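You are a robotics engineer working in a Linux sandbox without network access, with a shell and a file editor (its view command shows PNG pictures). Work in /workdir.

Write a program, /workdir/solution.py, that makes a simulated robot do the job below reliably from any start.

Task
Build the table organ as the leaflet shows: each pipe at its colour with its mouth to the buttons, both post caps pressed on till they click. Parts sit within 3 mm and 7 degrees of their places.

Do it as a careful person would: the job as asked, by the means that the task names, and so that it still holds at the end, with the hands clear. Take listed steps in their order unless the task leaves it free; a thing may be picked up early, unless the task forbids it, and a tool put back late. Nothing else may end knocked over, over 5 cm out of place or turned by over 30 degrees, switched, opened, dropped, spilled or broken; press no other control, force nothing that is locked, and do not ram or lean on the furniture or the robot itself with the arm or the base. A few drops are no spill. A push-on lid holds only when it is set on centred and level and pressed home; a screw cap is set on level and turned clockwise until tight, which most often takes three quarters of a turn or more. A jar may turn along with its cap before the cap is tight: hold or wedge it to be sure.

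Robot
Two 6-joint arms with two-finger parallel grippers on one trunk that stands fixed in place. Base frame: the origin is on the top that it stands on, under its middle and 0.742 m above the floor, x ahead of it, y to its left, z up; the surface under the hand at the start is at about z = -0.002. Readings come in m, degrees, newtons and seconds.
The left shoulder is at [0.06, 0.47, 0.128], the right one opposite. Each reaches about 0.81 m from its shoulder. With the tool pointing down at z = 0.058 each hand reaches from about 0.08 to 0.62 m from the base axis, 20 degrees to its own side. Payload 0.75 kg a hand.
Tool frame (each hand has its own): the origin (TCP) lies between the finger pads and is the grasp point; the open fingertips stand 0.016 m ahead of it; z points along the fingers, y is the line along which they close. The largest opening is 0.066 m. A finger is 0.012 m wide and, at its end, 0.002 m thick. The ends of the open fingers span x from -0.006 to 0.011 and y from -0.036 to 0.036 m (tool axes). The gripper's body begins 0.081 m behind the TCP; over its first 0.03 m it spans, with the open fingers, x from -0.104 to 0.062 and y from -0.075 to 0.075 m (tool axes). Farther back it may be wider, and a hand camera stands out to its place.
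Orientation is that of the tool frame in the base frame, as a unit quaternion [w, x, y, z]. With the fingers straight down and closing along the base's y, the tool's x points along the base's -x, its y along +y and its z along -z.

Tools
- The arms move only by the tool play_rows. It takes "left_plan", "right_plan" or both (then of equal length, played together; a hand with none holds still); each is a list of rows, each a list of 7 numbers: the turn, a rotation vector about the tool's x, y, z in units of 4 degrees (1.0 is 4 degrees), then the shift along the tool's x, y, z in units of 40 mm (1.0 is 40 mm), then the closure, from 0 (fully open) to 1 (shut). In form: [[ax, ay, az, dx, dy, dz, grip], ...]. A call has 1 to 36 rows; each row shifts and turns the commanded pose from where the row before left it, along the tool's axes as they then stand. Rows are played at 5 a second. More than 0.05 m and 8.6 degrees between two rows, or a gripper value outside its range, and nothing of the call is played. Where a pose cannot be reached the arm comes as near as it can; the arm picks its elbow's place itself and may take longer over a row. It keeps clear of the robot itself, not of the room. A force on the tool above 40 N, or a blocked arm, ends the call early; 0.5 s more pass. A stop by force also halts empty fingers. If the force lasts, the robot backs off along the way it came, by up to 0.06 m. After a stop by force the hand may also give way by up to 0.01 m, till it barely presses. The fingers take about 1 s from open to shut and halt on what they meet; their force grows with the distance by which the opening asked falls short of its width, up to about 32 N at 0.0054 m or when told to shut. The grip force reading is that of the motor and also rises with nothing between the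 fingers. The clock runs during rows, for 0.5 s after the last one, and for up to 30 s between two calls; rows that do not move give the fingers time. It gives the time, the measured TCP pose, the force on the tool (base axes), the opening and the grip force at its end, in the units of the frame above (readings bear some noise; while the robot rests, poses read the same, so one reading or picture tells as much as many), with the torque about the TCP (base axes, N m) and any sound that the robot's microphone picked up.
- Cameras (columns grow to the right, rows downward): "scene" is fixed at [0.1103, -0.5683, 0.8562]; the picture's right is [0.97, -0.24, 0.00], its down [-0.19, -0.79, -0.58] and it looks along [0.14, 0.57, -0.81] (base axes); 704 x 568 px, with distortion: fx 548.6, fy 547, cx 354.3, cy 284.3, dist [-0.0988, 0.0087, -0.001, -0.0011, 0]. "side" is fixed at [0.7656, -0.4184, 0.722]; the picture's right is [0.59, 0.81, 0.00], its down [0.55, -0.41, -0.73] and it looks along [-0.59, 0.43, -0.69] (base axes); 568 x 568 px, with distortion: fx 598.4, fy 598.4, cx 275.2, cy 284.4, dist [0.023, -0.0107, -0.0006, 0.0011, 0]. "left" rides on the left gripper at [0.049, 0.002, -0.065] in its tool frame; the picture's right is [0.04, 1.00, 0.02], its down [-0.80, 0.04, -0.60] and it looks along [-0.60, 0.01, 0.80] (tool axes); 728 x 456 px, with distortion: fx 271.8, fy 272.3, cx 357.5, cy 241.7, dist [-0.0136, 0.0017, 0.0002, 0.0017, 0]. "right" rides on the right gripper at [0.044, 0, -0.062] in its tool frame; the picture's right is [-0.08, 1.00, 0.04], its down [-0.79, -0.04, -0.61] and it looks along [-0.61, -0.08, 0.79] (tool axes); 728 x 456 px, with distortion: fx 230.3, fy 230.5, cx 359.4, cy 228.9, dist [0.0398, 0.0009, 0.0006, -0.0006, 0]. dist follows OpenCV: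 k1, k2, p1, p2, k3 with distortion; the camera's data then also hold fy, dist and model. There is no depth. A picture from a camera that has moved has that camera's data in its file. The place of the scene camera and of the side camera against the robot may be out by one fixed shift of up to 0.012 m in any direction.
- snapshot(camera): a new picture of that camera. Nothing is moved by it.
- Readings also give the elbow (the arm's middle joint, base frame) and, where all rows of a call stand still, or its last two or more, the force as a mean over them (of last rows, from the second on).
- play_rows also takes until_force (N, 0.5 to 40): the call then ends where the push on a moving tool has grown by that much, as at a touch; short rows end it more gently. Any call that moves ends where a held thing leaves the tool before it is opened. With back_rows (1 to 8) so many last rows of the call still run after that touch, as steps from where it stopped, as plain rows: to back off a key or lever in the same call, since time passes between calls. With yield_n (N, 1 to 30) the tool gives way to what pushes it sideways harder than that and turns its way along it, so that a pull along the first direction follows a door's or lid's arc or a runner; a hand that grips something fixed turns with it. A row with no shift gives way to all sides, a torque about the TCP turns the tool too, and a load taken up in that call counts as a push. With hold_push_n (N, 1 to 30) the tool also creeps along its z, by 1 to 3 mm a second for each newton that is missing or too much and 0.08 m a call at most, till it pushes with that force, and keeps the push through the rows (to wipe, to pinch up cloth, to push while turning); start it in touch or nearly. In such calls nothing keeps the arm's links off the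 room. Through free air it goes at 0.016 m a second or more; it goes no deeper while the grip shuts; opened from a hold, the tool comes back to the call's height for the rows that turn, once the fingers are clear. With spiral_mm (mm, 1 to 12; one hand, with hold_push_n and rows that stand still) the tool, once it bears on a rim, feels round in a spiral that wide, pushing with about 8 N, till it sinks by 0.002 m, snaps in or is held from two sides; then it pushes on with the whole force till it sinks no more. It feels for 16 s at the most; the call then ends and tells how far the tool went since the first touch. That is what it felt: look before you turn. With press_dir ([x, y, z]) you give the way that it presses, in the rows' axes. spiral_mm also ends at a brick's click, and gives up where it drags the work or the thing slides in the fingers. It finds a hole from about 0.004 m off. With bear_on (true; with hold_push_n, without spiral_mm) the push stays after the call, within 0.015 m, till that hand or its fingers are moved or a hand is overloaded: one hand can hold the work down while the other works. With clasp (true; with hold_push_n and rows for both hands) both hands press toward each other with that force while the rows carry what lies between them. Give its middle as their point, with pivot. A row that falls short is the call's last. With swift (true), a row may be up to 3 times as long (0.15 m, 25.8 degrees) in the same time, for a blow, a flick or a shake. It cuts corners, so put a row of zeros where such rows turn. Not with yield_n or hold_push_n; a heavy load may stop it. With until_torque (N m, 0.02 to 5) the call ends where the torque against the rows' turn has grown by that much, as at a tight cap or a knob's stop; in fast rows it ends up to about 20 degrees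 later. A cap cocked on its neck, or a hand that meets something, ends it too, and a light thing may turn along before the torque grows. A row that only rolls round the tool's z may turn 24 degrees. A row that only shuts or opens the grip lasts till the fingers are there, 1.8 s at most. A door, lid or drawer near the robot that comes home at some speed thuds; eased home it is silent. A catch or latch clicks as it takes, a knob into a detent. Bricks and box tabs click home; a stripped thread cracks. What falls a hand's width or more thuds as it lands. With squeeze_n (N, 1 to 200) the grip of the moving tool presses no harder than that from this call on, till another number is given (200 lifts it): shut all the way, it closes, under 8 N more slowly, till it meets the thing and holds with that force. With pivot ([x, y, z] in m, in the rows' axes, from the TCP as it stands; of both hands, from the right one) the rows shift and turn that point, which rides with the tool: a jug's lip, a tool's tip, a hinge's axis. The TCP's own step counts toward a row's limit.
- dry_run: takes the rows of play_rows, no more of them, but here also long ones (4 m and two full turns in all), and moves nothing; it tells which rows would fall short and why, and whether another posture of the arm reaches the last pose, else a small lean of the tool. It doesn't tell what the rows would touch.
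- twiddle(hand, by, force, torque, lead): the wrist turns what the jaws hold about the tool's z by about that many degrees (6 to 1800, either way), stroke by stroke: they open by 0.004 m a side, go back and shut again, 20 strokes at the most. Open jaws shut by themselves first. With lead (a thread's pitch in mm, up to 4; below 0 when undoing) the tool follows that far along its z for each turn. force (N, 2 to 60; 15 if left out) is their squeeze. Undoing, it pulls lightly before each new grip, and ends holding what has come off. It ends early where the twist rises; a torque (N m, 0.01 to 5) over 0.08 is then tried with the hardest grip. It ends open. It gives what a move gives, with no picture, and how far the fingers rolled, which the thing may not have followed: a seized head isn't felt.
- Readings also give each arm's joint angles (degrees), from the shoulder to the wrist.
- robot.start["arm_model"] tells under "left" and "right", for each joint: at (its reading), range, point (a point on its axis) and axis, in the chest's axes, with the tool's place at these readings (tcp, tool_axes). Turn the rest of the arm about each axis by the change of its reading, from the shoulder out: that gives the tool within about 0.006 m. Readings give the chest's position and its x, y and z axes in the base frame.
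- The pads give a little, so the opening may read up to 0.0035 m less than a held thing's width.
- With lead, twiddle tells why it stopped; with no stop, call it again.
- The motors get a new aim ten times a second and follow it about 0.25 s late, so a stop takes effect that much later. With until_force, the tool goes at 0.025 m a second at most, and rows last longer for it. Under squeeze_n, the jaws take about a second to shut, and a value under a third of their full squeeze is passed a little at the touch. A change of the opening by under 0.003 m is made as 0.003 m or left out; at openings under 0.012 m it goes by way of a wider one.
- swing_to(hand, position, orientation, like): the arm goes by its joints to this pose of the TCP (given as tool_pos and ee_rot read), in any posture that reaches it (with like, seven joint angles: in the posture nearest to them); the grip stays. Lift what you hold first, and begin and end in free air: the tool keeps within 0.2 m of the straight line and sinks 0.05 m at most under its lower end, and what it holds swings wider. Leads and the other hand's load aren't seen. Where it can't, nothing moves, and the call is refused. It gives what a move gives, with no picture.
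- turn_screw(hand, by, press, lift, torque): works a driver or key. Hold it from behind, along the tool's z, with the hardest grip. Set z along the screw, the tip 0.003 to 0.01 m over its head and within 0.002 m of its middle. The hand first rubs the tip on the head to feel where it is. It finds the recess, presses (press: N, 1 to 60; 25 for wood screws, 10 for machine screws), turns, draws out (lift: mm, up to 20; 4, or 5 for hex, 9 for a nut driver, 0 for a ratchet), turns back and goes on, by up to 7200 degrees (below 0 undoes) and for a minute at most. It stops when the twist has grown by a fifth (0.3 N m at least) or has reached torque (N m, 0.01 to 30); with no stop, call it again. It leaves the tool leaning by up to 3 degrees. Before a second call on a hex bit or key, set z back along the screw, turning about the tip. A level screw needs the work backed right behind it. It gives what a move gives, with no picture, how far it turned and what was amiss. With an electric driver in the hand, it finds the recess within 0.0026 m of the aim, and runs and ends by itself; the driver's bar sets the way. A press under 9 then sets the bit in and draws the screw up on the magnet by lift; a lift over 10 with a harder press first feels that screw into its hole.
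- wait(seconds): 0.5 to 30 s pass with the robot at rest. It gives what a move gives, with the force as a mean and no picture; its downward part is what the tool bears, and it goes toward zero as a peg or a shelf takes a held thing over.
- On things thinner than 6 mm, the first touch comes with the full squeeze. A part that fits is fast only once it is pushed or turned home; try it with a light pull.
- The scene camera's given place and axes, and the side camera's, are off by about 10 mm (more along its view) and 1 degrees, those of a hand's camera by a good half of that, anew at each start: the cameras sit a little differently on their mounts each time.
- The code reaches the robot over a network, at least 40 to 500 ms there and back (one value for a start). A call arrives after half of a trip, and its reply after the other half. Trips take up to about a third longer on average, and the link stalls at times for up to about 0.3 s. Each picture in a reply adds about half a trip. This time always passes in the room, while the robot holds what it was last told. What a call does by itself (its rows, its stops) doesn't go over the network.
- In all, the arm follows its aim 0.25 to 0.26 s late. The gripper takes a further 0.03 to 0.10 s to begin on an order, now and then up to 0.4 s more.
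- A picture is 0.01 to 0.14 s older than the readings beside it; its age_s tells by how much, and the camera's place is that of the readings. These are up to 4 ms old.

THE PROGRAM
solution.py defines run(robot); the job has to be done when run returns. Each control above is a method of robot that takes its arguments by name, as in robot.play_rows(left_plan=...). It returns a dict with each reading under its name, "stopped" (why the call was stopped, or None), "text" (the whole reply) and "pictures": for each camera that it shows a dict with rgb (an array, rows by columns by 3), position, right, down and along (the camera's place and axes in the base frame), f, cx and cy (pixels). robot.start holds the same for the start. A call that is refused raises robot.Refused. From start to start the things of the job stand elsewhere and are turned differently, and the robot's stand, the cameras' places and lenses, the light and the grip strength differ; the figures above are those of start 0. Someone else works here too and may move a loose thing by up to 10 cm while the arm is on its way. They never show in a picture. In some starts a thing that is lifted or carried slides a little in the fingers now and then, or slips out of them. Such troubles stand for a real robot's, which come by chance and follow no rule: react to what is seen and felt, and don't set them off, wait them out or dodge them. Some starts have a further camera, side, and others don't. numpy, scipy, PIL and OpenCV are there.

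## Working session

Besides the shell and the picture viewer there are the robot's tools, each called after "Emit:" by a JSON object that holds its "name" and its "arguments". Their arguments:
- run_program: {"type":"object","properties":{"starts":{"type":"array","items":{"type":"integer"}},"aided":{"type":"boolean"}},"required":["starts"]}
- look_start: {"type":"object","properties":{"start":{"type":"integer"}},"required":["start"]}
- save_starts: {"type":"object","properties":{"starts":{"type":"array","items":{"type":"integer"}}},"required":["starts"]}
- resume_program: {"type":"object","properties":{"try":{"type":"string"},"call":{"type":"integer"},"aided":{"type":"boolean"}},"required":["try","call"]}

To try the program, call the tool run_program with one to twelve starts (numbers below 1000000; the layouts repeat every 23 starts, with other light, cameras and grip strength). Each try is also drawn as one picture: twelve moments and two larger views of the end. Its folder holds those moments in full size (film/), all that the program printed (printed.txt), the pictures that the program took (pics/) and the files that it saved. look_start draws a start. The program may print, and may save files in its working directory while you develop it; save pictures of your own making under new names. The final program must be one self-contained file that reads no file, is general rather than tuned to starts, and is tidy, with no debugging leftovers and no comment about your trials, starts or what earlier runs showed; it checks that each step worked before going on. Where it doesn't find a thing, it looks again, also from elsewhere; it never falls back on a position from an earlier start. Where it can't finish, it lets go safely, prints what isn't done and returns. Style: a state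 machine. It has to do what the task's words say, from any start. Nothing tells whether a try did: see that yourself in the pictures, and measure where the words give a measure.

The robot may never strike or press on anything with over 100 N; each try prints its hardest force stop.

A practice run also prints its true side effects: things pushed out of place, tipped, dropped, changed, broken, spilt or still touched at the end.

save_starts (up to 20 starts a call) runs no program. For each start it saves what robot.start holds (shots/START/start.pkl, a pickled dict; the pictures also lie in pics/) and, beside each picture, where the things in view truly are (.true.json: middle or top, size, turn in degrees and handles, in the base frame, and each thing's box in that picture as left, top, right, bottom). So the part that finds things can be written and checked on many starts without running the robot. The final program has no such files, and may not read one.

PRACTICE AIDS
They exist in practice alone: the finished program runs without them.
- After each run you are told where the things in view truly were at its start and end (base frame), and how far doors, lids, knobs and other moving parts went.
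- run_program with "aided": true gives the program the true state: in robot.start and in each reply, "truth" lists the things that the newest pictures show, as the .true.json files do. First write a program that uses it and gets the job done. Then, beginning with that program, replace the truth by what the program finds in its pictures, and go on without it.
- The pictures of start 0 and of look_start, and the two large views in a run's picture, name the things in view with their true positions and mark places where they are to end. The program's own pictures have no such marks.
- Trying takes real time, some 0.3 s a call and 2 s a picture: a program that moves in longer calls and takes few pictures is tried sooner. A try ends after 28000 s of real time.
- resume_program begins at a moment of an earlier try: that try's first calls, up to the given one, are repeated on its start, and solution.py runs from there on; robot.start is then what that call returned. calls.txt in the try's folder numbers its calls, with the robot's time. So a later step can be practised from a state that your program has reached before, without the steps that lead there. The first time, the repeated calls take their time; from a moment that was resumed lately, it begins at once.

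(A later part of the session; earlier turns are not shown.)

```bash
cd /workdir && cat src/90_job.py src/80_hands.py
```

```text
# ---------------------------------------------------------------- the job, as a state machine

class Builder(Hands):
    """Each state does one step, checks it, and returns the state that follows."""

    PATIENCE = 60  # steps after which a seat is put off, and after as many again given up
    MOST_SETBACKS = 150

    def __init__(self, robot):
        super().__init__(robot)
        self.seats, self.seat, self.part = [], None, None
        self.goal = self.taker = self.last_seen = None
        self.setbacks = self.fumbles = self.reviews = 0

    def work(self):
        state = self.calibrate
        while state:
            try:
                state = state()
            except (Setback, ValueError, cv2.error) as setback:
                print("Setback:", setback)
                self.setbacks += 1
                state = self.recover if self.setbacks < (self.MOST_SETBACKS + 10 if self.seats else 4) else self.finish

    def calibrate(self):
        scene = self.scene
        for arm in self.arms:
            self.park(scene.other(arm))
            if not self.find_chest(arm):
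                raise Setback("the wind chest was not found")
            self.study_chest(arm, 5, (220, 270))
            self.study_chest(arm, 6, (140, 190))
        scene.furnish()
        self.seats, self.last_seen = kit_seats(scene, self.calibration.order), scene.at(0, 0, 0)
        return self.survey

    def survey(self):
        """Looks over the work place for all the parts, from more stations if some are missing."""
        scene, views = self.scene, []
        for stations, arms, lying in ((self.STATIONS[:5], self.arms[::-1], ["cap"]),
                                      (self.STATIONS[5:], self.arms, ["pipe", "cap"])):
            if all(part.place is not None for part in scene.parts):
                break
            for arm in arms:
                self.park(scene.other(arm))
                views += [view for station in stations for view in self.scan(arm, station)]
            for kinds, upright in ((["rack", "pipe", "button"], True), (lying, False)):
                for part in scene.parts:
                    if part.place is None and part.kind in kinds:
                        self.spot(part, views, upright)
        scene.tick_off_pockets()
        return self.choose

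    def choose(self):
        """Takes the next seat that is not done and the part for it."""
        seats = self.seats if self.seats[0].part else self.seats[:1]
        waiting = [seat for seat in seats
                   if not seat.done and seat.steps < 2 * self.PATIENCE and self.setbacks < self.MOST_SETBACKS]
        seat = min(waiting, key=lambda seat: seat.steps // self.PATIENCE, default=None)
        if self.part and self.part.carrier:
            return self.plan if seat is self.seat and self.fumbles < 3 else self.put_aside
        if not seat:
            return self.review
        loose = [part for part in self.scene.parts if not part.seat and seat.suits(part)]
        self.seat, self.part = seat, seat.part or min(loose, key=seat.remoteness)
        self.last_seen = seat.store if self.part.hinge is None else self.last_seen
        seat.steps += 1
        return self.press_home if seat.part else self.find if self.part.place is None else self.pick

    def find(self):
        found = self.search(self.part, self.last_seen, elsewhere=False)
        self.seat.steps += 6 if found else 30
        if not found:
            raise Setback(f"the {self.part.name} was not found")
        self.scene.tick_off_pockets()
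        return self.choose

    def doubt(self):
        """Looks for the part elsewhere, since what cannot be had may only look like it."""
        self.lose(self.part)
        self.search(self.part, self.last_seen, elsewhere=True)
        return self.choose

    def lose(self, part):
        self.last_seen = carry(part.pose, part.badge) if part.round else part.middle
        part.pass_to(None)
        part.place, part.tried = None, []

    def pick(self):
        part = self.part
        self.seek_mouth(part, 0.35)
        if part.round:
            part.pose = levelled(part.pose, self.scene.mat)
        for part.slack in SLACKS:
            with suppress(NoWay):
                grasp, before = Planner(self.scene, part, self.seat).chain()[0][0], part.pose
                break
        else:
            self.seat.steps += 8
            raise NoWay(f"the {part.name} cannot be taken where it is")
        part.tried.append(before @ grasp.tool)
        if not self.confirm(part, self.approach(grasp, part)):
            raise Setback(f"the {part.name} was not seen in its place")
        change = twist_of(inverse(before @ grasp.tool) @ part.pose @ grasp.tool)
        if norm(change[:3]) > 12 or norm(change[3:]) > 15 * DEG:
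            part.tried.pop()
            return self.choose
        self.take(grasp, part)
        self.fumbles = 0
        self.hoist(grasp.arm)
        return self.plan

    def plan(self):
        """Decides from how the part lies in the fingers whether it can be set or needs another grasp."""
        part = self.part
        self.seat.steps += 1
        self.view_in_hand(part)
        part.heed_votes()
        planner = Planner(self.scene, part, self.seat)
        (held, _), *onward = planner.chain()
        if not onward:
            self.goal = planner.setting(held)[1]
            return self.present
        self.taker, change = onward[0]
        self.goal = change(held, self.taker)[1]
        return self.hand_over if change == planner.meeting else self.lay_down

    def tool_for(self, height):
        """The tool pose that brings the part this high over its goal."""
        return pose(height * Z) @ self.goal @ inverse(self.part.place)

    def hand_over(self):
        part, giver = self.part, self.part.carrier
        self.go(giver, giver.posture(self.tool_for(0)))
        self.view_in_hand(part)
        fit = self.sight(part, self.approach(self.taker, part), part.pose @ self.taker.tool, leeway(3, 1.5))
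        if fit.support > 0.4:
            part.pose = fit.pose
        self.take(self.taker, part)
        self.withdraw(giver, part, part.opening)
        return self.choose

    def put_aside(self):
        self.goal = Planner(self.scene, self.part, self.seat).leaving()
        return self.lay_down

    def lay_down(self):
        part, arm = self.part, self.part.carrier
        self.go(arm, arm.posture(self.tool_for(35)))
        arm.line(self.tool_for(9), 8)
        arm.line(self.tool_for(-2), 4, free=False)
        part.pass_to(None)
        part.pose = self.goal
        self.withdraw(arm, part, part.opening)
        return self.choose

    def present(self):
        """Holds the part over its seat and brings the other hand's camera to watch."""
        part, seat, arm = self.part, self.seat, self.part.carrier
        self.go(arm, arm.posture(self.tool_for(seat.clear)))
        tools = [self.tool_for(0) @ pose(-30 * Z), self.tool_for(0), self.tool_for(seat.entry)]
        avoid = [solid for tool in tools for solid in arm.solids(arm.posture(tool), part.opening)]
        self.view_in_hand(part, seat.landmark)
        if self.seek_mouth(part, 1.0):
            return self.choose
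        for view in self.watch(self.scene.other(arm), seat, part, avoid):
            self.measure(part, view, seat.landmark)
        if norm((part.pose - seat.frame)[:2, 3]) > 7:
            arm.line(self.tool_for(seat.clear), 6)
        return self.lower

    def lower(self):
        """Lines the part up and feels it into its seat; where it stops short, it is set straight."""
        part, seat, arm = self.part, self.seat, self.part.carrier
        planned = self.tool_for(0)
        for _ in range(4):
            seat.steps += 1
            if norm(twist_of(inverse(planned) @ self.tool_for(0)) / leeway(14, 12)) > 1:
                raise Setback(f"the {part.name} has shifted in the fingers")
            if part.round or seat.height(part) > seat.entry - 4:
                arm.line(self.tool_for(seat.entry + 11), 6)
                self.gauge(part, seat)
                heights = seat.entry + np.array([6, 2.5, -3])
            else:
                heights = seat.height(part) + np.array([6, 2, -3] if part.kind == "pipe" else [-5])
            for height in heights:
                arm.line(self.tool_for(height), 2, free=height > seat.entry)
            clicked = arm.feel()
            seat.home = clicked or part.kind != "cap"
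            self.gauge(part, seat)
            if clicked or seat.takes(part):
                return self.release
        raise Setback(f"the {part.name} did not go in")

    def release(self):
        part, arm = self.part, self.part.carrier
        part.pass_to(None)
        self.withdraw(arm, part, part.ajar)
        return self.inspect

    def inspect(self):
        part, seat = self.part, self.seat
        views = [self.snap(arm) for arm in self.arms]
        self.follow_chest(views)
        if not self.verify(seat, part, views):
            raise Setback(f"the {part.name} does not sit in its place")
        part.seat, seat.part = seat, part
        return self.choose

    def press_home(self):
        """Presses a cap down with the shut fingertips till it clicks."""
        seat = self.seat
        seat.steps += 10
        touch = Planner(self.scene, seat.part, seat).pressing(self.rng)
        fit = self.sight(seat.landmark, self.approach(touch, seat.part), seat.frame, leeway(2.5, 0.5))
        above, near, on_top = touch.way_in(fit.motion @ seat.frame)
        touch.arm.set_fingers(0)
        touch.arm.line(near, 8)
        touch.arm.line(pose(-Z) @ on_top, 3, free=False)
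        seat.home = touch.arm.press(34)
        touch.arm.line(above)
        if not seat.home:
            raise Setback(f"the {seat.name} did not click")
        return self.choose

    def recover(self):
        """Frees the hands after a setback and makes sure where the chest and the part are."""
        self.link.call("wait", seconds=1.0)
        part, seat = self.part, self.seat
        if not part:
            return self.survey if self.seats else self.calibrate
        seat.steps += 2
        self.fumbles += 1
        slipped = part.carrier and not self.holds(part.carrier, part)
        if slipped:
            self.lose(part)
        self.back_off(part.opening)
        self.check_chest()
        if slipped and norm((self.last_seen - seat.frame[:3, 3])[:2]) < 10:
            part.pose = seat.frame
            return self.inspect
        if part.place is not None and not part.carrier and not part.seat:
            if part.round and self.fumbles == 4:
                return self.doubt
            if not self.still_there(part):
                self.lose(part)
        return self.find if part.place is None and seat.steps < self.PATIENCE else self.choose

    def review(self):
        """Looks whether pipes and buttons still sit in their places."""
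        self.reviews += 1
        for arm in self.arms if self.reviews < 3 else ():
            self.park(self.scene.other(arm))
            views = [view for station in self.FRONT_STATIONS for view in self.scan(arm, station)]
            for seat in self.seats[3:]:
                if seat.part and self.free_arm(seat.frame[:3, 3]) is arm:
                    part = seat.part
                    part.votes = part.votes.clip(-6, 0.5)
                    if not self.verify(seat, part, views):
                        self.seat, self.part, seat.part, part.seat = seat, part, None, None
                        raise Setback(f"the {part.name} does not sit as it should")
        return self.finish

    def finish(self):
        for arm in self.arms:
            with suppress(Setback):
                self.park(arm)
        undone = [seat.name for seat in self.seats if not seat.done] if self.seats else ["all"]
        print("Not done: " + ", ".join(undone) if undone else "The organ is built.")


def run(robot):
    Builder(robot).work()
# ---------------------------------------------------------------- handling parts

class Hands(Crew):
    """The crew's ways of finding, measuring and taking parts."""

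    # Where to look on the arm's side: a place in the mat's frame, azimuth, elevation and distance.
    STATIONS = [((-160, 0, -30), 90, 75, 260), ((34, 290, 50), 220, 45, 230), ((34, 290, 50), 140, 45, 230),
                ((-20, 340, -10), 120, 80, 290), ((-180, 310, -35), 90, 85, 270),
                ((-110, 190, -25), 180, 70, 220), ((-90, 440, -25), 200, 75, 240), ((40, 440, -30), 100, 65, 240),
                ((40, 200, 0), 270, 80, 270), ((-30, 70, 0), 170, 65, 230), ((-290, 170, -40), 30, 75, 260)]
    FRONT_STATIONS = [((-25, 50, 45), 205, 35, 190), ((-25, 50, 45), 150, 35, 190)]
    CHEST_STATION = ((-40, 0, 0), 165, 60, 230)

    def scan(self, arm, station, swing=0):
        """Takes a picture from a station; the list is empty if it cannot be reached."""
        (x, y, z), azimuth, elevation, distance = station
        depth, rise = (25, (-45, 20, 90)) if z > 0 else (70, (2,))
        points = [self.scene.at(x + dx, arm.sign * y + dy, z + dz)
                  for dx in (-depth, 0, depth) for dy in (-110, -55, 0, 55, 110) for dz in rise]
        azimuth = turn_of(self.scene.mat)[2] + arm.sign * (azimuth + swing) * DEG
        choices = [(abs(change) / 15 + back / 50, heading(azimuth, (elevation + change) * DEG), distance + back)
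                   for change in (0, -12, 12, -24) for back in (0, 50)]
        return self.look(arm, points, choices, without=self.scene.parts)

    def free_arm(self, point):
        """The nearer one of the arms that carry nothing."""
        return min((arm for arm in self.arms if not arm.load), key=lambda arm: norm(arm.shoulder - point))

    def peer(self, part, points, distance):
        """Takes a picture of these points from some way above."""
        choices = [(self.rng.uniform(0, 1.5) + back / 40, heading(azimuth * DEG, elevation * DEG), distance + back)
                   for azimuth in range(0, 360, 45) for elevation in (45, 62, 80) for back in (0, 50, 110)]
        return self.look(self.free_arm(np.mean(points, 0)), points, choices, without=[part], avoid=part.solids)

    def spot(self, part, views, upright, ruled_out=()):
        """Tries to make out a part in these views."""
        part.place = detect(self.scene, part, views, upright, ruled_out, self.rng)
        if part.place is not None and part.kind == "pipe":
            part.votes[:] = 0
            screens = Obstacles(self.scene.solids([part]))
            for view in nearest_views(views, carry(part.pose, part.shape.skin), screens, 6):
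                self.sight(part, view, pose(carry(part.pose, part.badge)), leeway(3, 2))
            part.heed_votes()
        return part.place is not None

    def tour(self, part, near):
        """Pictures from more and more places, the nearest to a point first."""
        ground = np.r_[near[:2], self.scene.ground(near) + 15]
        for _ in range(2):
            yield self.peer(part, ground + skin(box((-60, 60), (-60, 60), (0, 1)), 40), 230)
        stations = sorted(itertools.product(self.arms, self.STATIONS), key=lambda entry: norm(
            (self.scene.at(*np.multiply(entry[1][0], (1, entry[0].sign, 1))) - near)[:2]))
        for swing, (arm, station) in itertools.product((0, 100), stations):
            yield self.scan(arm, station, swing)

    def search(self, part, near, elsewhere):
        """Looks about until the part is found, near a point or else anywhere but there, and a close look agrees."""
        views, ruled_out = [], []
        for fresh in self.tour(part, near):
            views += fresh
            for upright in (True, False)[part.kind == "cap":] if fresh and len(views) > 1 else ():
                if self.spot(part, views[-12:], upright, ruled_out[-4:] + [near] * elsewhere):
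                    if self.still_there(part):
                        return True
                    ruled_out.append(carry(part.pose, part.badge))
                    part.place = None
        return False

    def still_there(self, part):
        points, distance = carry(part.pose, part.shape.skin), 130 if part.round else 190
        return any(self.confirm(part, view) for _ in range(2) for view in self.peer(part, points, distance))

    def sight(self, part, view, pivot, spreads, motion=np.eye(4)):
        screens = Obstacles(self.scene.solids([part]))
        fit = sight(part.shape, motion @ part.pose, pivot, spreads, view, screens, self.rng)
        if part.kind == "pipe" and fit.support > 0.45:
            note_mouth(self.scene, part, fit.pose, view, screens)
        return fit

    def confirm(self, part, view):
        """Takes a loose part's pose anew from a close view; tells whether it is still there.

        Which way a small part lies is judged from the earlier close views as well.
        """
        screens = Obstacles(self.scene.solids([part]))
        frame, support = best_fit(part, [part.pose] * 4, [view], screens, self.rng)
        if part.kind == "cap" or part.round and support < 0.7:
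            views = nearest_views([view, *part.views], carry(part.pose, part.shape.skin), screens)
            frame, _ = best_fit(part, [frame, *tumbled_poses(self.scene, part, view)], views, screens, self.rng)
            frame, support = best_fit(part, [frame] * 3, [view], screens, self.rng)
        lead = colour_lead(part, frame, [view], screens)
        if part.round:
            support += 0.05 * lead if lead > 0.18 else -0.18
        if support < part.sure or lead < -0.35:
            return False
        part.pose, part.views = aligned(part.pose, frame) if part.round else frame, [view, *part.views[:1]]
        return True

    def sight_chest(self, view, motion=np.eye(4)):
        chest = self.scene.wind_chest
        return self.sight(chest, view, motion @ chest.pose, leeway((3.5, 3.5, 1.5), (0.3, 0.3, 0.7)), motion)

    def follow_chest(self, views):
        """Takes from these views how far the chest has crept on the mat."""
        chest, fits = self.scene.chest, map(self.sight_chest, views)
        slides = [fit.change * fit.spreads for fit in fits if fit.support > 0.5 and fit.count > 100]
        if slides:
            self.scene.shift(chest @ twist(0.8 * np.mean(slides, 0) * (1, 1, 0, 0, 0, 1)) @ inverse(chest))

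    def check_chest(self):
        """Looks whether the chest has been pushed, however far."""
        scene = self.scene
        for view in self.scan(self.free_arm(scene.at(0, 0, 0)), self.CHEST_STATION):
            frame = self.calibration.search(view, scene.chest, 110, np.arange(-20, 21, 2), [scene.scale])[1]
            leap = frame @ inverse(scene.chest)
            if self.sight_chest(view, leap).support > max(self.sight_chest(view).support + 0.08, 0.5):
                scene.shift(leap)
            self.follow_chest([view])

    def seek_mouth(self, part, enough):
        """Looks at a pipe's faces until one leads by so many votes; tells whether it is another than was thought."""
        for face in np.argsort(-part.votes) if part.kind == "pipe" else ():
            if np.diff(np.sort(part.votes))[-1] > enough:
                break
            points, facing = mouth_points(self.scene, part.pose, face)
            ways = [heading(azimuth * DEG, elevation * DEG)
                    for azimuth in range(0, 360, 20) for elevation in (15, 35, 55)]
            choices = [(3 * (1 - way @ facing) + distance / 80, way, distance)
                       for way in ways if way @ facing > 0.4 for distance in (130, 170, 220)]
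            points = over_rim(self.scene, points + 2 * facing)
            for view in self.look(self.free_arm(points[0]), points, choices):
                self.sight(part, view, pose(part.middle), leeway(3, 2))
        return part.heed_votes()

    def holds(self, arm, part):
        return arm.grip == 1 and -5 < arm.opening - part.shape.width < 4

    def measure(self, part, view, landmark=None):
        """Takes a part's place from a view, if need be against a landmark in it, and returns the fit's support."""
        pivot, motion = part.holder @ pose(part.hinge), np.eye(4)
        depth = np.r_[0.006 * carry(inverse(pivot), view.eye), 0, 0, 0]
        covariance = np.outer(depth, depth) + np.diag(leeway(0.08, 0.1) ** 2)
        if landmark:
            ground = self.sight(landmark, view, pivot, leeway(2.5, 0.5))
            if ground.support < 0.4:
                return 0.0
            motion, covariance = ground.motion, covariance + ground.covariance
        fit = self.sight(part, view, pivot, part.play, motion)
        if fit.support < 0.55 and view.arm is part.carrier:
            back = motion @ part.holder @ part.first_place @ inverse(part.pose)
            wider = self.sight(part, view, pivot, part.play * (2.5, 1, 2.5, 1.5, 3, 1.5), back)
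            if wider.support > max(fit.support + 0.1, 0.5):
                fit, part.pose = wider, inverse(motion) @ wider.pose
                part.loosen()
        if fit.support < 0.4 + min(0.03 * fit.change @ fit.change, 0.16) or fit.count < 15:
            return 0.0
        part.take_clue(view.arm, inverse(motion) @ fit.pose, covariance + fit.covariance)
        return fit.support

    def view_in_hand(self, part, landmark=None):
        """Measures anew how a part lies in the fingers, since it may have slid."""
        if not self.holds(part.carrier, part):
            raise Setback(f"the {part.name} has left the fingers")
        part.loosen()
        return self.measure(part, self.snap(part.carrier), landmark)

    def gauge(self, part, seat):
        """Measures a carried part against its seat with both cameras; a small one may be hidden once it is in."""
        own = self.view_in_hand(part, seat.landmark)
        other = self.measure(part, self.snap(self.scene.other(part.carrier)), seat.landmark)
        if not (own or other or part.round and seat.takes(part)):
            raise Setback(f"the {part.name} could not be made out at its seat")

    def watch(self, arm, seat, part, avoid=()):
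        """Brings a camera to where it sees the part enter, across the way in which it is least known."""
        around = skin(column(part.shape.width / 2, (2, 14)), 20)
        offsets = self.scene.scale * POST_Y * np.array([Y, -Y]) if part.kind == "rack" else [0]
        points = carry(seat.frame, np.vstack([around + seat.lead + seat.entry * Z + offset for offset in offsets]))
        doubt, front = unit(part.doubt(seat.lead)), -seat.frame[:3, 0] * (part.kind == "pipe")
        choices = [(4 * (heading(azimuth) @ doubt) ** 2 - heading(azimuth) @ front + elevation / 40 + distance / 50
                    + self.rng.uniform(0, seat.steps / 10), heading(azimuth, elevation * DEG), distance)
                   for azimuth in np.arange(0, 360, 20) * DEG for elevation in (15, 28, 42, 56)
                   for distance in (120, 150, 190, 240)]
        return self.look(arm, points, choices, [*avoid, *part.solids], [part])

    def verify(self, seat, part, views):
        """Tells whether a part that is let go sits in its seat; looks closer where these views deny it."""
        for arm in (None, *self.arms):
            views = self.watch(arm, seat, part) if arm else views
            part.loosen()
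            supports = [self.measure(part, view, seat.landmark) for view in views]
            if max(supports, default=0) > part.sure and seat.takes(part):
                part.pose = seat.frame
                return not self.seek_mouth(part, 0.6)
        return False

    def approach(self, grasp, part):
        """Brings the open fingers up to a part and takes a picture there."""
        arm = grasp.arm
        arm.set_fingers(part.opening)
        self.go(arm, arm.posture(grasp.way_in(part.pose)[0]))
        return self.snap(arm)

    def take(self, grasp, part):
        """Goes the last of the way, in two stretches of which the second makes up for the first, and grips."""
        arm, part.views = grasp.arm, []
        for tool in grasp.way_in(part.pose)[1:]:
            arm.line(tool, 8)
        arm.set_fingers(0)
        if not self.holds(arm, part):
            raise Setback(f"the fingers missed the {part.name}")
        part.pass_to(arm)
        part.place = pose(-carry(part.place, carry(grasp.tool, PAD)) * Y) @ part.place
        part.slack, part.tried = SLACKS[0], []

    def hoist(self, arm):
        """Draws the load out from under what covers it and raises it till it is free; a slanting rack would jam."""
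        part = arm.load
        for _ in range(3):
            if self.scene.covers(part):
                arm.line(arm.tool @ pose(-20 * Z), 6)
        level = aligned(part.pose, pose(part.pose[:3, 3])) if part.kind == "rack" else part.pose
        goal = pose(max(self.scene.lift(part), 35) * Z) @ level @ inverse(part.place)
        arm.line(goal)
        if (goal - arm.tool)[2, 3] > 15:
            arm.lose_step()
            part.pass_to(None)
            self.withdraw(arm, part, part.opening)
            raise Setback(f"the {part.name} is stuck")

    def withdraw(self, arm, part, opening):
        """Opens the fingers and draws them back from a part."""
        standoff = Grasp(arm, part, inverse(part.pose) @ arm.tool).standoff
        arm.set_fingers(opening)
        arm.line(arm.tool @ pose(-standoff * Z))

    def back_off(self, opening):
        """Draws the hands out of touch, the empty ones first."""
        for arm in self.arms:
            close = arm.grip > 0 and arm.hand_gap(arm.tool, arm.opening, self.scene.obstacles(arm)) < 12
            if not arm.load and (close or arm.grip == 1):
                arm.set_fingers(max(opening, arm.opening + 6 * (arm.grip == 1)))
                with suppress(Setback):
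                    arm.line(arm.tool @ pose(-25 * Z))
        for arm in self.arms:
            if arm.load and self.scene.lift(arm.load):
                with suppress(Setback):
                    self.hoist(arm)
```

```bash
cd /workdir && cat src/30_kit.py
```

```text
# ---------------------------------------------------------------- the kit
# Sizes are nominal and are multiplied by the scale that is measured on the chest. The chest
# frame lies on its top in the middle of the pipe row, with the buttons toward -x.

SLOTS = (3.5 - np.arange(8)) * 29.0
BUTTON_ROW, STRIP_ROW, POST_Y = -70.0, -38.0, 137.0
POST_SHOULDER, PIN_TOP, RACK_THICKNESS, MAT_LEVEL, TABLE_LEVEL = 55.0, 74.7, 9.0, -44.0, -52.0
RACK_TOP = POST_SHOULDER + RACK_THICKNESS
POCKETS = [(34, side * y) for side in (-1, 1) for y in (210, 265, 320, 375)]
FOOT, MOUTH, BAND, TOE_DEPTH, STEM_DEPTH = 24.5, 44.2, 12.0, 12.0, 15.2
SLACKS = (20, 12, 6)
STRIP = skin(box((STRIP_ROW - 11, STRIP_ROW + 11), (-122, 122), (0, 1)), 25)
MAT, CHEST = box((-216, 103), (-419, 419), (-90, MAT_LEVEL)), box((-94, 77), (-152.4, 152.4), (-90, 0))
CHEST_HOLES = np.array([(x, y, 0) for x in (0, BUTTON_ROW) for y in SLOTS])
PIPES = {"red": (189.0, (190, 45, 45)), "orange": (170.0, (225, 120, 50)), "yellow": (156.0, (230, 195, 60)),
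         "green": (147.5, (75, 150, 75)), "teal": (134.0, (55, 160, 160)), "blue": (123.0, (60, 95, 185)),
         "purple": (112.0, (125, 75, 165)), "white": (106.5, (230, 230, 225))}


def lathe(profile, sides=32):
    """The rings of corners of a turned piece, from its (radius, height) pairs."""
    angles = np.arange(sides) * 2 * np.pi / sides
    return np.array([[(r * np.cos(a), r * np.sin(a), z) for a in angles] for r, z in profile])


def block(half_x, half_y, bottom, top):
    rings = lathe([(0, bottom), (2 ** 0.5, bottom), (2 ** 0.5, top), (0, top)], 4)
    return rings @ spin_z(np.pi / 4) * (half_x, half_y, 1)


def edge(a, b, facing, other_facing):
    """Samples (point, direction, normals of the two faces) of a straight edge."""
    count = int(max(norm(b - a) ** 0.7, 1))
    return [(a + (b - a) * (n + 1) / (count + 1), unit(b - a), facing, other_facing) for n in range(count)]


def edges_of(rings):
    ahead, samples = np.roll(rings, -1, 1), []
    facings = unit(np.cross(ahead[1:] - rings[:-1], rings[1:] - ahead[:-1]))
    for m, n in np.ndindex(facings.shape[:2]):
        for end, other in ((rings[m + 1, n], facings[m, n - 1]), (ahead[m, n], facings[max(m - 1, 0), n])):
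            if facings[m, n] @ other < 0.9999:
                samples += edge(rings[m, n], end, facings[m, n], other)
    return samples


def mark(corners, facing):
    """Samples of a line drawn on a face."""
    corners = np.array(corners, float)
    return [sample for a, b in zip(corners, corners[1:]) for sample in edge(a, b, facing, facing)]


def square_mark(middle, half_u, half_v, facing):
    signs = ((-1, -1), (1, -1), (1, 1), (-1, 1), (-1, -1))
    return mark([np.array(middle) + a * half_u + b * half_v for a, b in signs], facing)


def round_mark(middle, radius, facing=Z):
    ring = lathe([(radius * 1.02, 0)], 16)[0] + middle
    return mark([*ring, ring[0]], facing)


class Shape:
    """How a thing looks (pieces, of which the first is convex, and marks) and which room it takes."""

    def __init__(self, scale, pieces, marks, solids, width):
        samples = np.array(marks + [sample for piece in pieces for sample in edges_of(piece)])
        self.points, self.ways, self.facings = scale * samples[:, 0], samples[:, 1], samples[:, 2:]
        bend = self.facings.prod(1).sum(1)
        self.sharp = (bend < 0.3) | (bend > 0.99999)
        self.faces = np.unique(ConvexHull(np.vstack(pieces[0])).equations.round(5), axis=0) * (1, 1, 1, scale)
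        self.corners = scale * np.vstack([np.vstack(piece) for piece in pieces])
        self.solids = scale * np.array(solids)
        self.skin = np.vstack([skin(solid, 12) for solid in self.solids])
        self.width = scale * width
        self.length = self.solids[..., 2].max()
        self.middle = Z * self.length / 2

    def edges(self, frame, eye):
        """Points on the edges that show from the eye, and the edges' directions there."""
        eye = carry(inverse(frame), eye)
        fronts = (np.einsum("nfx,nx->nf", self.facings, unit(eye - self.points)) > 0.12 * self.sharp[:, None]).sum(1)
        shown = np.flatnonzero((fronts == 1) | (fronts == 2) & self.sharp)
        start, end = (self.faces[:, :3] @ points.T + self.faces[:, 3:] + 0.3
                      for points in (eye[None], self.points[shown]))
        shown = shown[~pierced(start, end)]
        return carry(frame, self.points[shown]), self.ways[shown] @ frame[:3, :3].T


def chest_shape(scale):
    body, marks = block(85.5, 152.3, MAT_LEVEL, 0) - 8.4 * X, []
    for y in SLOTS:
        marks += round_mark((0, y, 0), 4.5) + round_mark((BUTTON_ROW, y, 0), 3.25)
    for y in (*(SLOTS - 12.85), *(SLOTS + 12.85), -120, 120):
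        marks += mark([(STRIP_ROW - 7, y, 0), (STRIP_ROW + 7, y, 0)], Z)
    post = lathe([(8.7, 0), (8.7, 4), (5.9, 11), (7.15, 48), (8.1, POST_SHOULDER), (3.8, POST_SHOULDER),
                  (3.8, PIN_TOP - 1), (2.8, PIN_TOP), (0, PIN_TOP)])
    return Shape(scale, [body, post + POST_Y * Y, post - POST_Y * Y], marks, [CHEST], 171)


def rack_shape(scale):
    plate, marks = block(22, 150, 0, RACK_THICKNESS), []
    for y in SLOTS:
        marks += square_mark((0, y, RACK_THICKNESS), 10.4 * X, 10.4 * Y, Z)
    for y in (-POST_Y, POST_Y):
        marks += round_mark((0, y, RACK_THICKNESS), 4.25)
    return Shape(scale, [plate], marks, [box((-22, 22), (-150, 150), (0, RACK_THICKNESS))], 44)


def pipe_shape(scale, length):
    marks = square_mark(length * Z, 6.8 * X, 6.8 * Y, Z)
    marks += square_mark((-10, 0, MOUTH), 6.7 * Y, 2.3 * Z, -X)
    marks += square_mark((-10, 0, MOUTH - 6.2), 8 * Y, 2.85 * Z, -X)
    for facing in (X, Y, -X, -Y):
        middle, along = 10 * facing + (length - BAND) * Z, 10 * np.cross(Z, facing)
        marks += mark([middle - along, middle + along], facing)
    foot = lathe([(0, 0), (2.5, 0), (3.85, 1.5), (3.85, 12.2), (6.3, FOOT)])
    solids = [column(10, (FOOT, length)), column(4.5, (0, FOOT))]
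    return Shape(scale, [block(10, 10, FOOT, length), foot], marks, solids, 20)


def cap_shape(scale):
    dome = lathe([(0, 0), (8.6, 0), (8.6, 14.5), (7.0, 19), (3.5, 22.2), (0, 23.4)])
    return Shape(scale, [dome], round_mark((0, 0, 0), 4, -Z), [column(8, (0, 22.3))], 17.2)


def button_shape(scale):
    head = lathe([(0, 24), (9, 24), (9, 36), (7.5, 37.7), (0, 38)])
    stem = lathe([(0, 0), (2, 0), (2.9, 1), (2.9, 24)])
    return Shape(scale, [head, stem], [], [column(8.5, (24, 38)), column(2.9, (0, 24))], 18)


class Part:
    """A part of the kit. Its place is given in its carrier's tool frame, or else in the base frame.

    Its badge is the middle of the piece that has its colour. The fingers open ajar to leave it in
    its seat. A fit with more support than sure shows it beyond doubt.
    """

    def __init__(self, kind, colour, shape, badge):
        self.kind, self.colour, self.shape, self.badge = kind, colour, shape, badge * Z
        self.name, self.round = f"{colour} {kind}", kind in ("cap", "button")
        self.place = self.first_place = self.carrier = self.seat = self.hinge = None
        self.votes, self.clues, self.views, self.slack, self.tried = np.zeros(4), {}, [], SLACKS[0], []
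        self.ajar, self.sure = shape.width + 9, 0.6 if kind in ("button", "rack") else 0.53

    @property
    def holder(self):
        return self.carrier.tool if self.carrier else np.eye(4)

    @property
    def pose(self):
        return self.holder @ self.place

    @pose.setter
    def pose(self, frame):
        self.place = inverse(self.holder) @ frame

    @property
    def middle(self):
        return carry(self.pose, self.shape.middle)

    @property
    def solids(self):
        return [] if self.place is None else list(carry(self.pose, self.shape.solids))

    @property
    def opening(self):
        """How far the fingers open to take it."""
        return min(self.shape.width + self.slack, WIDEST)

    @property
    def play(self):
        return GRIP_PLAY if self.carrier else leeway(2.5, 3)

    def pass_to(self, carrier):
        frame = self.pose
        if self.carrier:
            self.carrier.load = None
        if carrier:
            carrier.load = self
        self.carrier = carrier
        self.pose = frame
        self.first_place = self.place
        self.loosen()

    def loosen(self):
        """Forgets how well the place was known, as is due after every touch."""
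        self.hinge, self.views = PAD if self.carrier else self.middle, []
        self.clues = {"before": (self.place, np.diag(self.play ** -2))}

    def take_clue(self, source, frame, covariance):
        """Sets the place to the best of what each source has last told of it."""
        seen, hinge = inverse(self.holder) @ frame, pose(self.hinge)
        self.clues[source] = (aligned(self.place, seen) if self.round else seen), np.linalg.inv(covariance)
        pull = sum(firmness @ twist_of(inverse(hinge) @ place @ inverse(self.place) @ hinge)
                   for place, firmness in self.clues.values())
        self.place = hinge @ twist(self.covariance @ pull) @ inverse(hinge) @ self.place

    @property
    def covariance(self):
        return np.linalg.inv(sum(firmness for _, firmness in self.clues.values()))

    def doubt(self, point):
        """The level way along which a point of the part is least known, as long as its spread."""
        lever = carry(self.place, point) - self.hinge
        motion = self.holder[:2, :3] @ np.c_[np.eye(3), np.cross(np.eye(3), lever).T]
        variances, ways = np.linalg.eigh(motion @ self.covariance @ motion.T)
        return np.r_[np.sqrt(variances[1]) * ways[:, 1], 0]

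    def heed_votes(self):
        """Turns the frame so that the face most likely to bear the mouth is toward -x; tells if it had to."""
        face = self.votes.argmax()
        spin = turn(face * np.pi / 2 * Z)
        self.place, self.votes = self.place @ spin, np.roll(self.votes, -face)
        if self.carrier:
            self.first_place = self.first_place @ spin
        self.clues = {source: (place @ spin, firmness) for source, (place, firmness) in self.clues.items()}
        return face > 0

    def turns(self):
        """The turns about its axis under which it stays the same."""
        count = {"pipe": 1, "rack": 2}.get(self.kind, 24)
        return [turn(2 * np.pi * n / count * Z) for n in range(count)]


class Seat:
    """Where a part belongs. Its leading point engages at the entry height; it is free at the clear height."""

    def __init__(self, scene, kind, name, place, entry, lead=0.0):
        self.scene, self.kind, self.name, self.place = scene, kind, name, pose(scene.scale * np.array(place))
        self.part, self.home, self.steps = None, kind != "cap", 0
        self.entry, self.lead = scene.scale * entry, scene.scale * lead * Z
        self.clear = self.entry + self.lead[2] + 24
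        self.landmark = scene.parts[0] if kind in ("cap", "pipe") else scene.wind_chest

    @property
    def frame(self):
        return self.scene.chest @ self.place

    @property
    def done(self):
        return bool(self.part) and self.home

    @property
    def store(self):
        """About where the loose parts on this side of the chest lie."""
        return self.scene.at(-120, np.sign(self.place[1, 3]) * 300, 0)

    def suits(self, part):
        return part.kind == self.kind and (self.kind != "pipe" or part.name == self.name)

    def remoteness(self, part):
        """Ranks the loose parts: first one that blocks the seat, last one that is yet to be found."""
        if part.place is None:
            return 400
        return 0 if norm(part.middle - self.frame[:3, 3]) < 45 else norm(part.middle - self.store)

    def height(self, part):
        """How far a part, or the higher end of the rack, is above its place."""
        ends = part.shape.corners if self.kind == "rack" else self.lead
        return np.max((carry(inverse(self.frame) @ part.pose, ends) - ends)[..., 2])

    def takes(self, part):
        """Whether a part is where it belongs or, while it is held, so far in that it may be let go."""
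        error = inverse(self.frame) @ (aligned(self.frame, part.pose) if part.round else part.pose)
        angle = min(norm(turn_of(error @ symmetry)) for symmetry in part.turns())
        aside = norm((carry(error, self.lead) - self.lead)[:2])
        held, free = {"rack": (7, 2.5), "cap": (5, 4), "pipe": (5, 2.5), "button": (7, 2.5)}[self.kind]
        return -4 < self.height(part) < (held if part.carrier else free) and aside < 3 and angle < 7 * DEG


def kit_seats(scene, colours):
    """The seats in the leaflet's order."""
    seats = [Seat(scene, "rack", "rack", (0, 0, POST_SHOULDER), PIN_TOP - POST_SHOULDER)]
    seats += [Seat(scene, "cap", f"{side} cap", (0, y, RACK_TOP), PIN_TOP - RACK_TOP)
              for side, y in (("left", POST_Y), ("right", -POST_Y))]
    seats += [Seat(scene, "pipe", f"{colours[n]} pipe", (0, SLOTS[n], -TOE_DEPTH), RACK_TOP + TOE_DEPTH - FOOT, FOOT)
              for n in (3, 2, 1, 0, 4, 5, 6, 7)]
    return seats + [Seat(scene, "button", f"button {n + 1}", (BUTTON_ROW, SLOTS[n], -STEM_DEPTH), STEM_DEPTH)
                    for n in (3, 2, 1, 0, 4, 5, 6, 7)]


def kit_parts(scale):
    cap, button = cap_shape(scale), button_shape(scale)
    parts = [Part("rack", "dark", rack_shape(scale), 0)]
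    parts += [Part("pipe", colour, pipe_shape(scale, length), scale * (length - 5))
              for colour, (length, _) in PIPES.items()]
    parts += [Part("cap", "brass", cap, scale * 10) for _ in range(2)]
    return parts + [Part("button", "white", button, scale * 31) for _ in SLOTS]


@lru_cache(None)
def mat_fixtures():
    """Table, mat, leaflet and the holders of the parts."""
    solids = [box((-900, 900), (-1200, 1200), (-400, TABLE_LEVEL)), MAT,
              taper(-60, (112, 400), (-320, 320), 400, (280, 400), (-320, 320))]
    for side in (-1, 1):
        solids += [box(xs, (side * inner, side * outer), (-90, MAT_LEVEL + height)) for xs, inner, outer, height in
                   (((14, 54), 188, 400, 40), ((-92, -60), 188, 400, 14), ((-198, -134), 54, 62, 8))]
    return np.array(solids)


@lru_cache(None)
def chest_fixtures():
    """The chest with its bellows and its posts."""
    solids = [CHEST, box((34, 82), (-110, 110), (0, 36))]
    for y in (-POST_Y, POST_Y):
        solids += [column(4.5, (0, POST_SHOULDER)) + y * Y, column(3, (0, PIN_TOP)) + y * Y]
    return np.array(solids)


@lru_cache(None)
def robot_fixtures():
    solids = [column(55, (-20, 110)), column(25, (0, 1200))]
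    for side in (-1, 1):
        solids += [box((-150, 165), (side * 365, side * 575), (-20, 12)), column(75, (0, 175)) + (60, side * 470, 0)]
    return solids


class Scene:
    """All that is known of the work place. The mat's frame is where the chest's was before it slid."""

    def __init__(self, arms):
        self.arms, self.parts, self.wind_chest = arms, [], None
        self.chest, self.slide, self.scale, self.unknown_pockets = None, np.eye(4), 1.0, POCKETS

    @property
    def mat(self):
        return inverse(self.slide) @ self.chest

    def furnish(self):
        """Sets up the kit at the measured scale."""
        self.parts, self.wind_chest = kit_parts(self.scale), Part("chest", "brown", chest_shape(self.scale), 0)
        self.wind_chest.place = self.chest

    def shift(self, motion):
        """Moves the chest with all that is on it."""
        for part in (self.wind_chest, *self.parts):
            if part.place is not None and not part.carrier and self.ground(part.middle) > self.chest[2, 3] - 1:
                part.place = motion @ part.place
        self.chest, self.slide = motion @ self.chest, motion @ self.slide

    def at(self, *place):
        return carry(self.mat, self.scale * np.array(place))

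    def other(self, arm):
        return self.arms[arm is self.arms[0]]

    def fixtures(self):
        if self.chest is None:
            return [column(2000, (-100, 130)), *robot_fixtures()]
        return [*self.at(*mat_fixtures()), *carry(self.chest, self.scale * chest_fixtures()), *robot_fixtures()]

    def solids(self, without=()):
        return self.fixtures() + [solid for part in self.parts if part not in without for solid in part.solids]

    def keep_out(self):
        """Room in which things may stand that have not been seen."""
        if self.chest is None:
            return []
        zones = [box((-260, 600), (side * 570, side * 900), (-90, 130)) for side in (-1, 1)]
        zones += [box((x - 25, x + 25), (y - 15, y + 15), (-90, 148)) for x, y in self.unknown_pockets]
        return list(self.at(*zones))

    def tick_off_pockets(self):
        """A pocket stays unknown only as long as it may hold a pipe that has not been found."""
        found = [part.middle for part in self.parts if part.kind == "pipe" and part.place is not None]
        self.unknown_pockets = [(x, y) for x, y in self.unknown_pockets if len(found) < len(PIPES)
                                and all(norm((middle - self.at(x, y, 0))[:2]) > 25 for middle in found)]

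    def obstacles(self, arm):
        """What an arm has to keep clear of."""
        return Obstacles(self.solids([arm.load]) + self.keep_out() + self.other(arm).solids())

    def lift(self, part):
        """How far a part has to be raised to come free."""
        points, others = carry(part.pose, part.shape.skin), Obstacles(self.solids([part]))
        return next((rise for rise in (0, 35, 60, 80) if others.gaps(points + rise * Z).min() > 10), 95)

    def covers(self, part):
        """Whether something overhangs a part."""
        points = carry(part.pose, part.shape.skin)
        top = points[points[:, 2] > points[:, 2].max() - 8] + 10 * Z
        return Obstacles(self.solids([part])).hide(top[0] + 3000 * Z, top).any()

    def bears(self, part, frame):
        """Whether a part can rest in this pose; a small one cannot in a fixture, save with its stem in a hole."""
        corners = carry(frame, part.shape.corners)
        at_hole = norm((carry(self.chest, self.scale * CHEST_HOLES) - frame[:3, 3])[:, :2]).min() < 8
        sunk = self.ground(corners).min() - corners[:, 2].min() > (35 if at_hole else 14)
        return not part.round or not sunk and Obstacles(self.fixtures()).gaps(carry(frame, [part.badge]))[0] > 3

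    def badges_like(self, part):
        gold = {"yellow", "brass"}
        return [carry(other.pose, other.badge) for other in self.parts if other is not part and other.place is not None
                and (other.colour == part.colour or {other.colour, part.colour} == gold)]

    def ground(self, points):
        """The height of the table, the mat or the chest under these points."""
        level = TABLE_LEVEL
        for frame, solid in ((self.mat, MAT), (self.chest, CHEST)):
            flat, low, high = carry(inverse(frame), points)[..., :2] / self.scale, solid.min(0), solid.max(0)
            level = np.where(np.all((low[:2] < flat) & (flat < high[:2]), -1), high[2], level)
        return self.chest[2, 3] + self.scale * level
```

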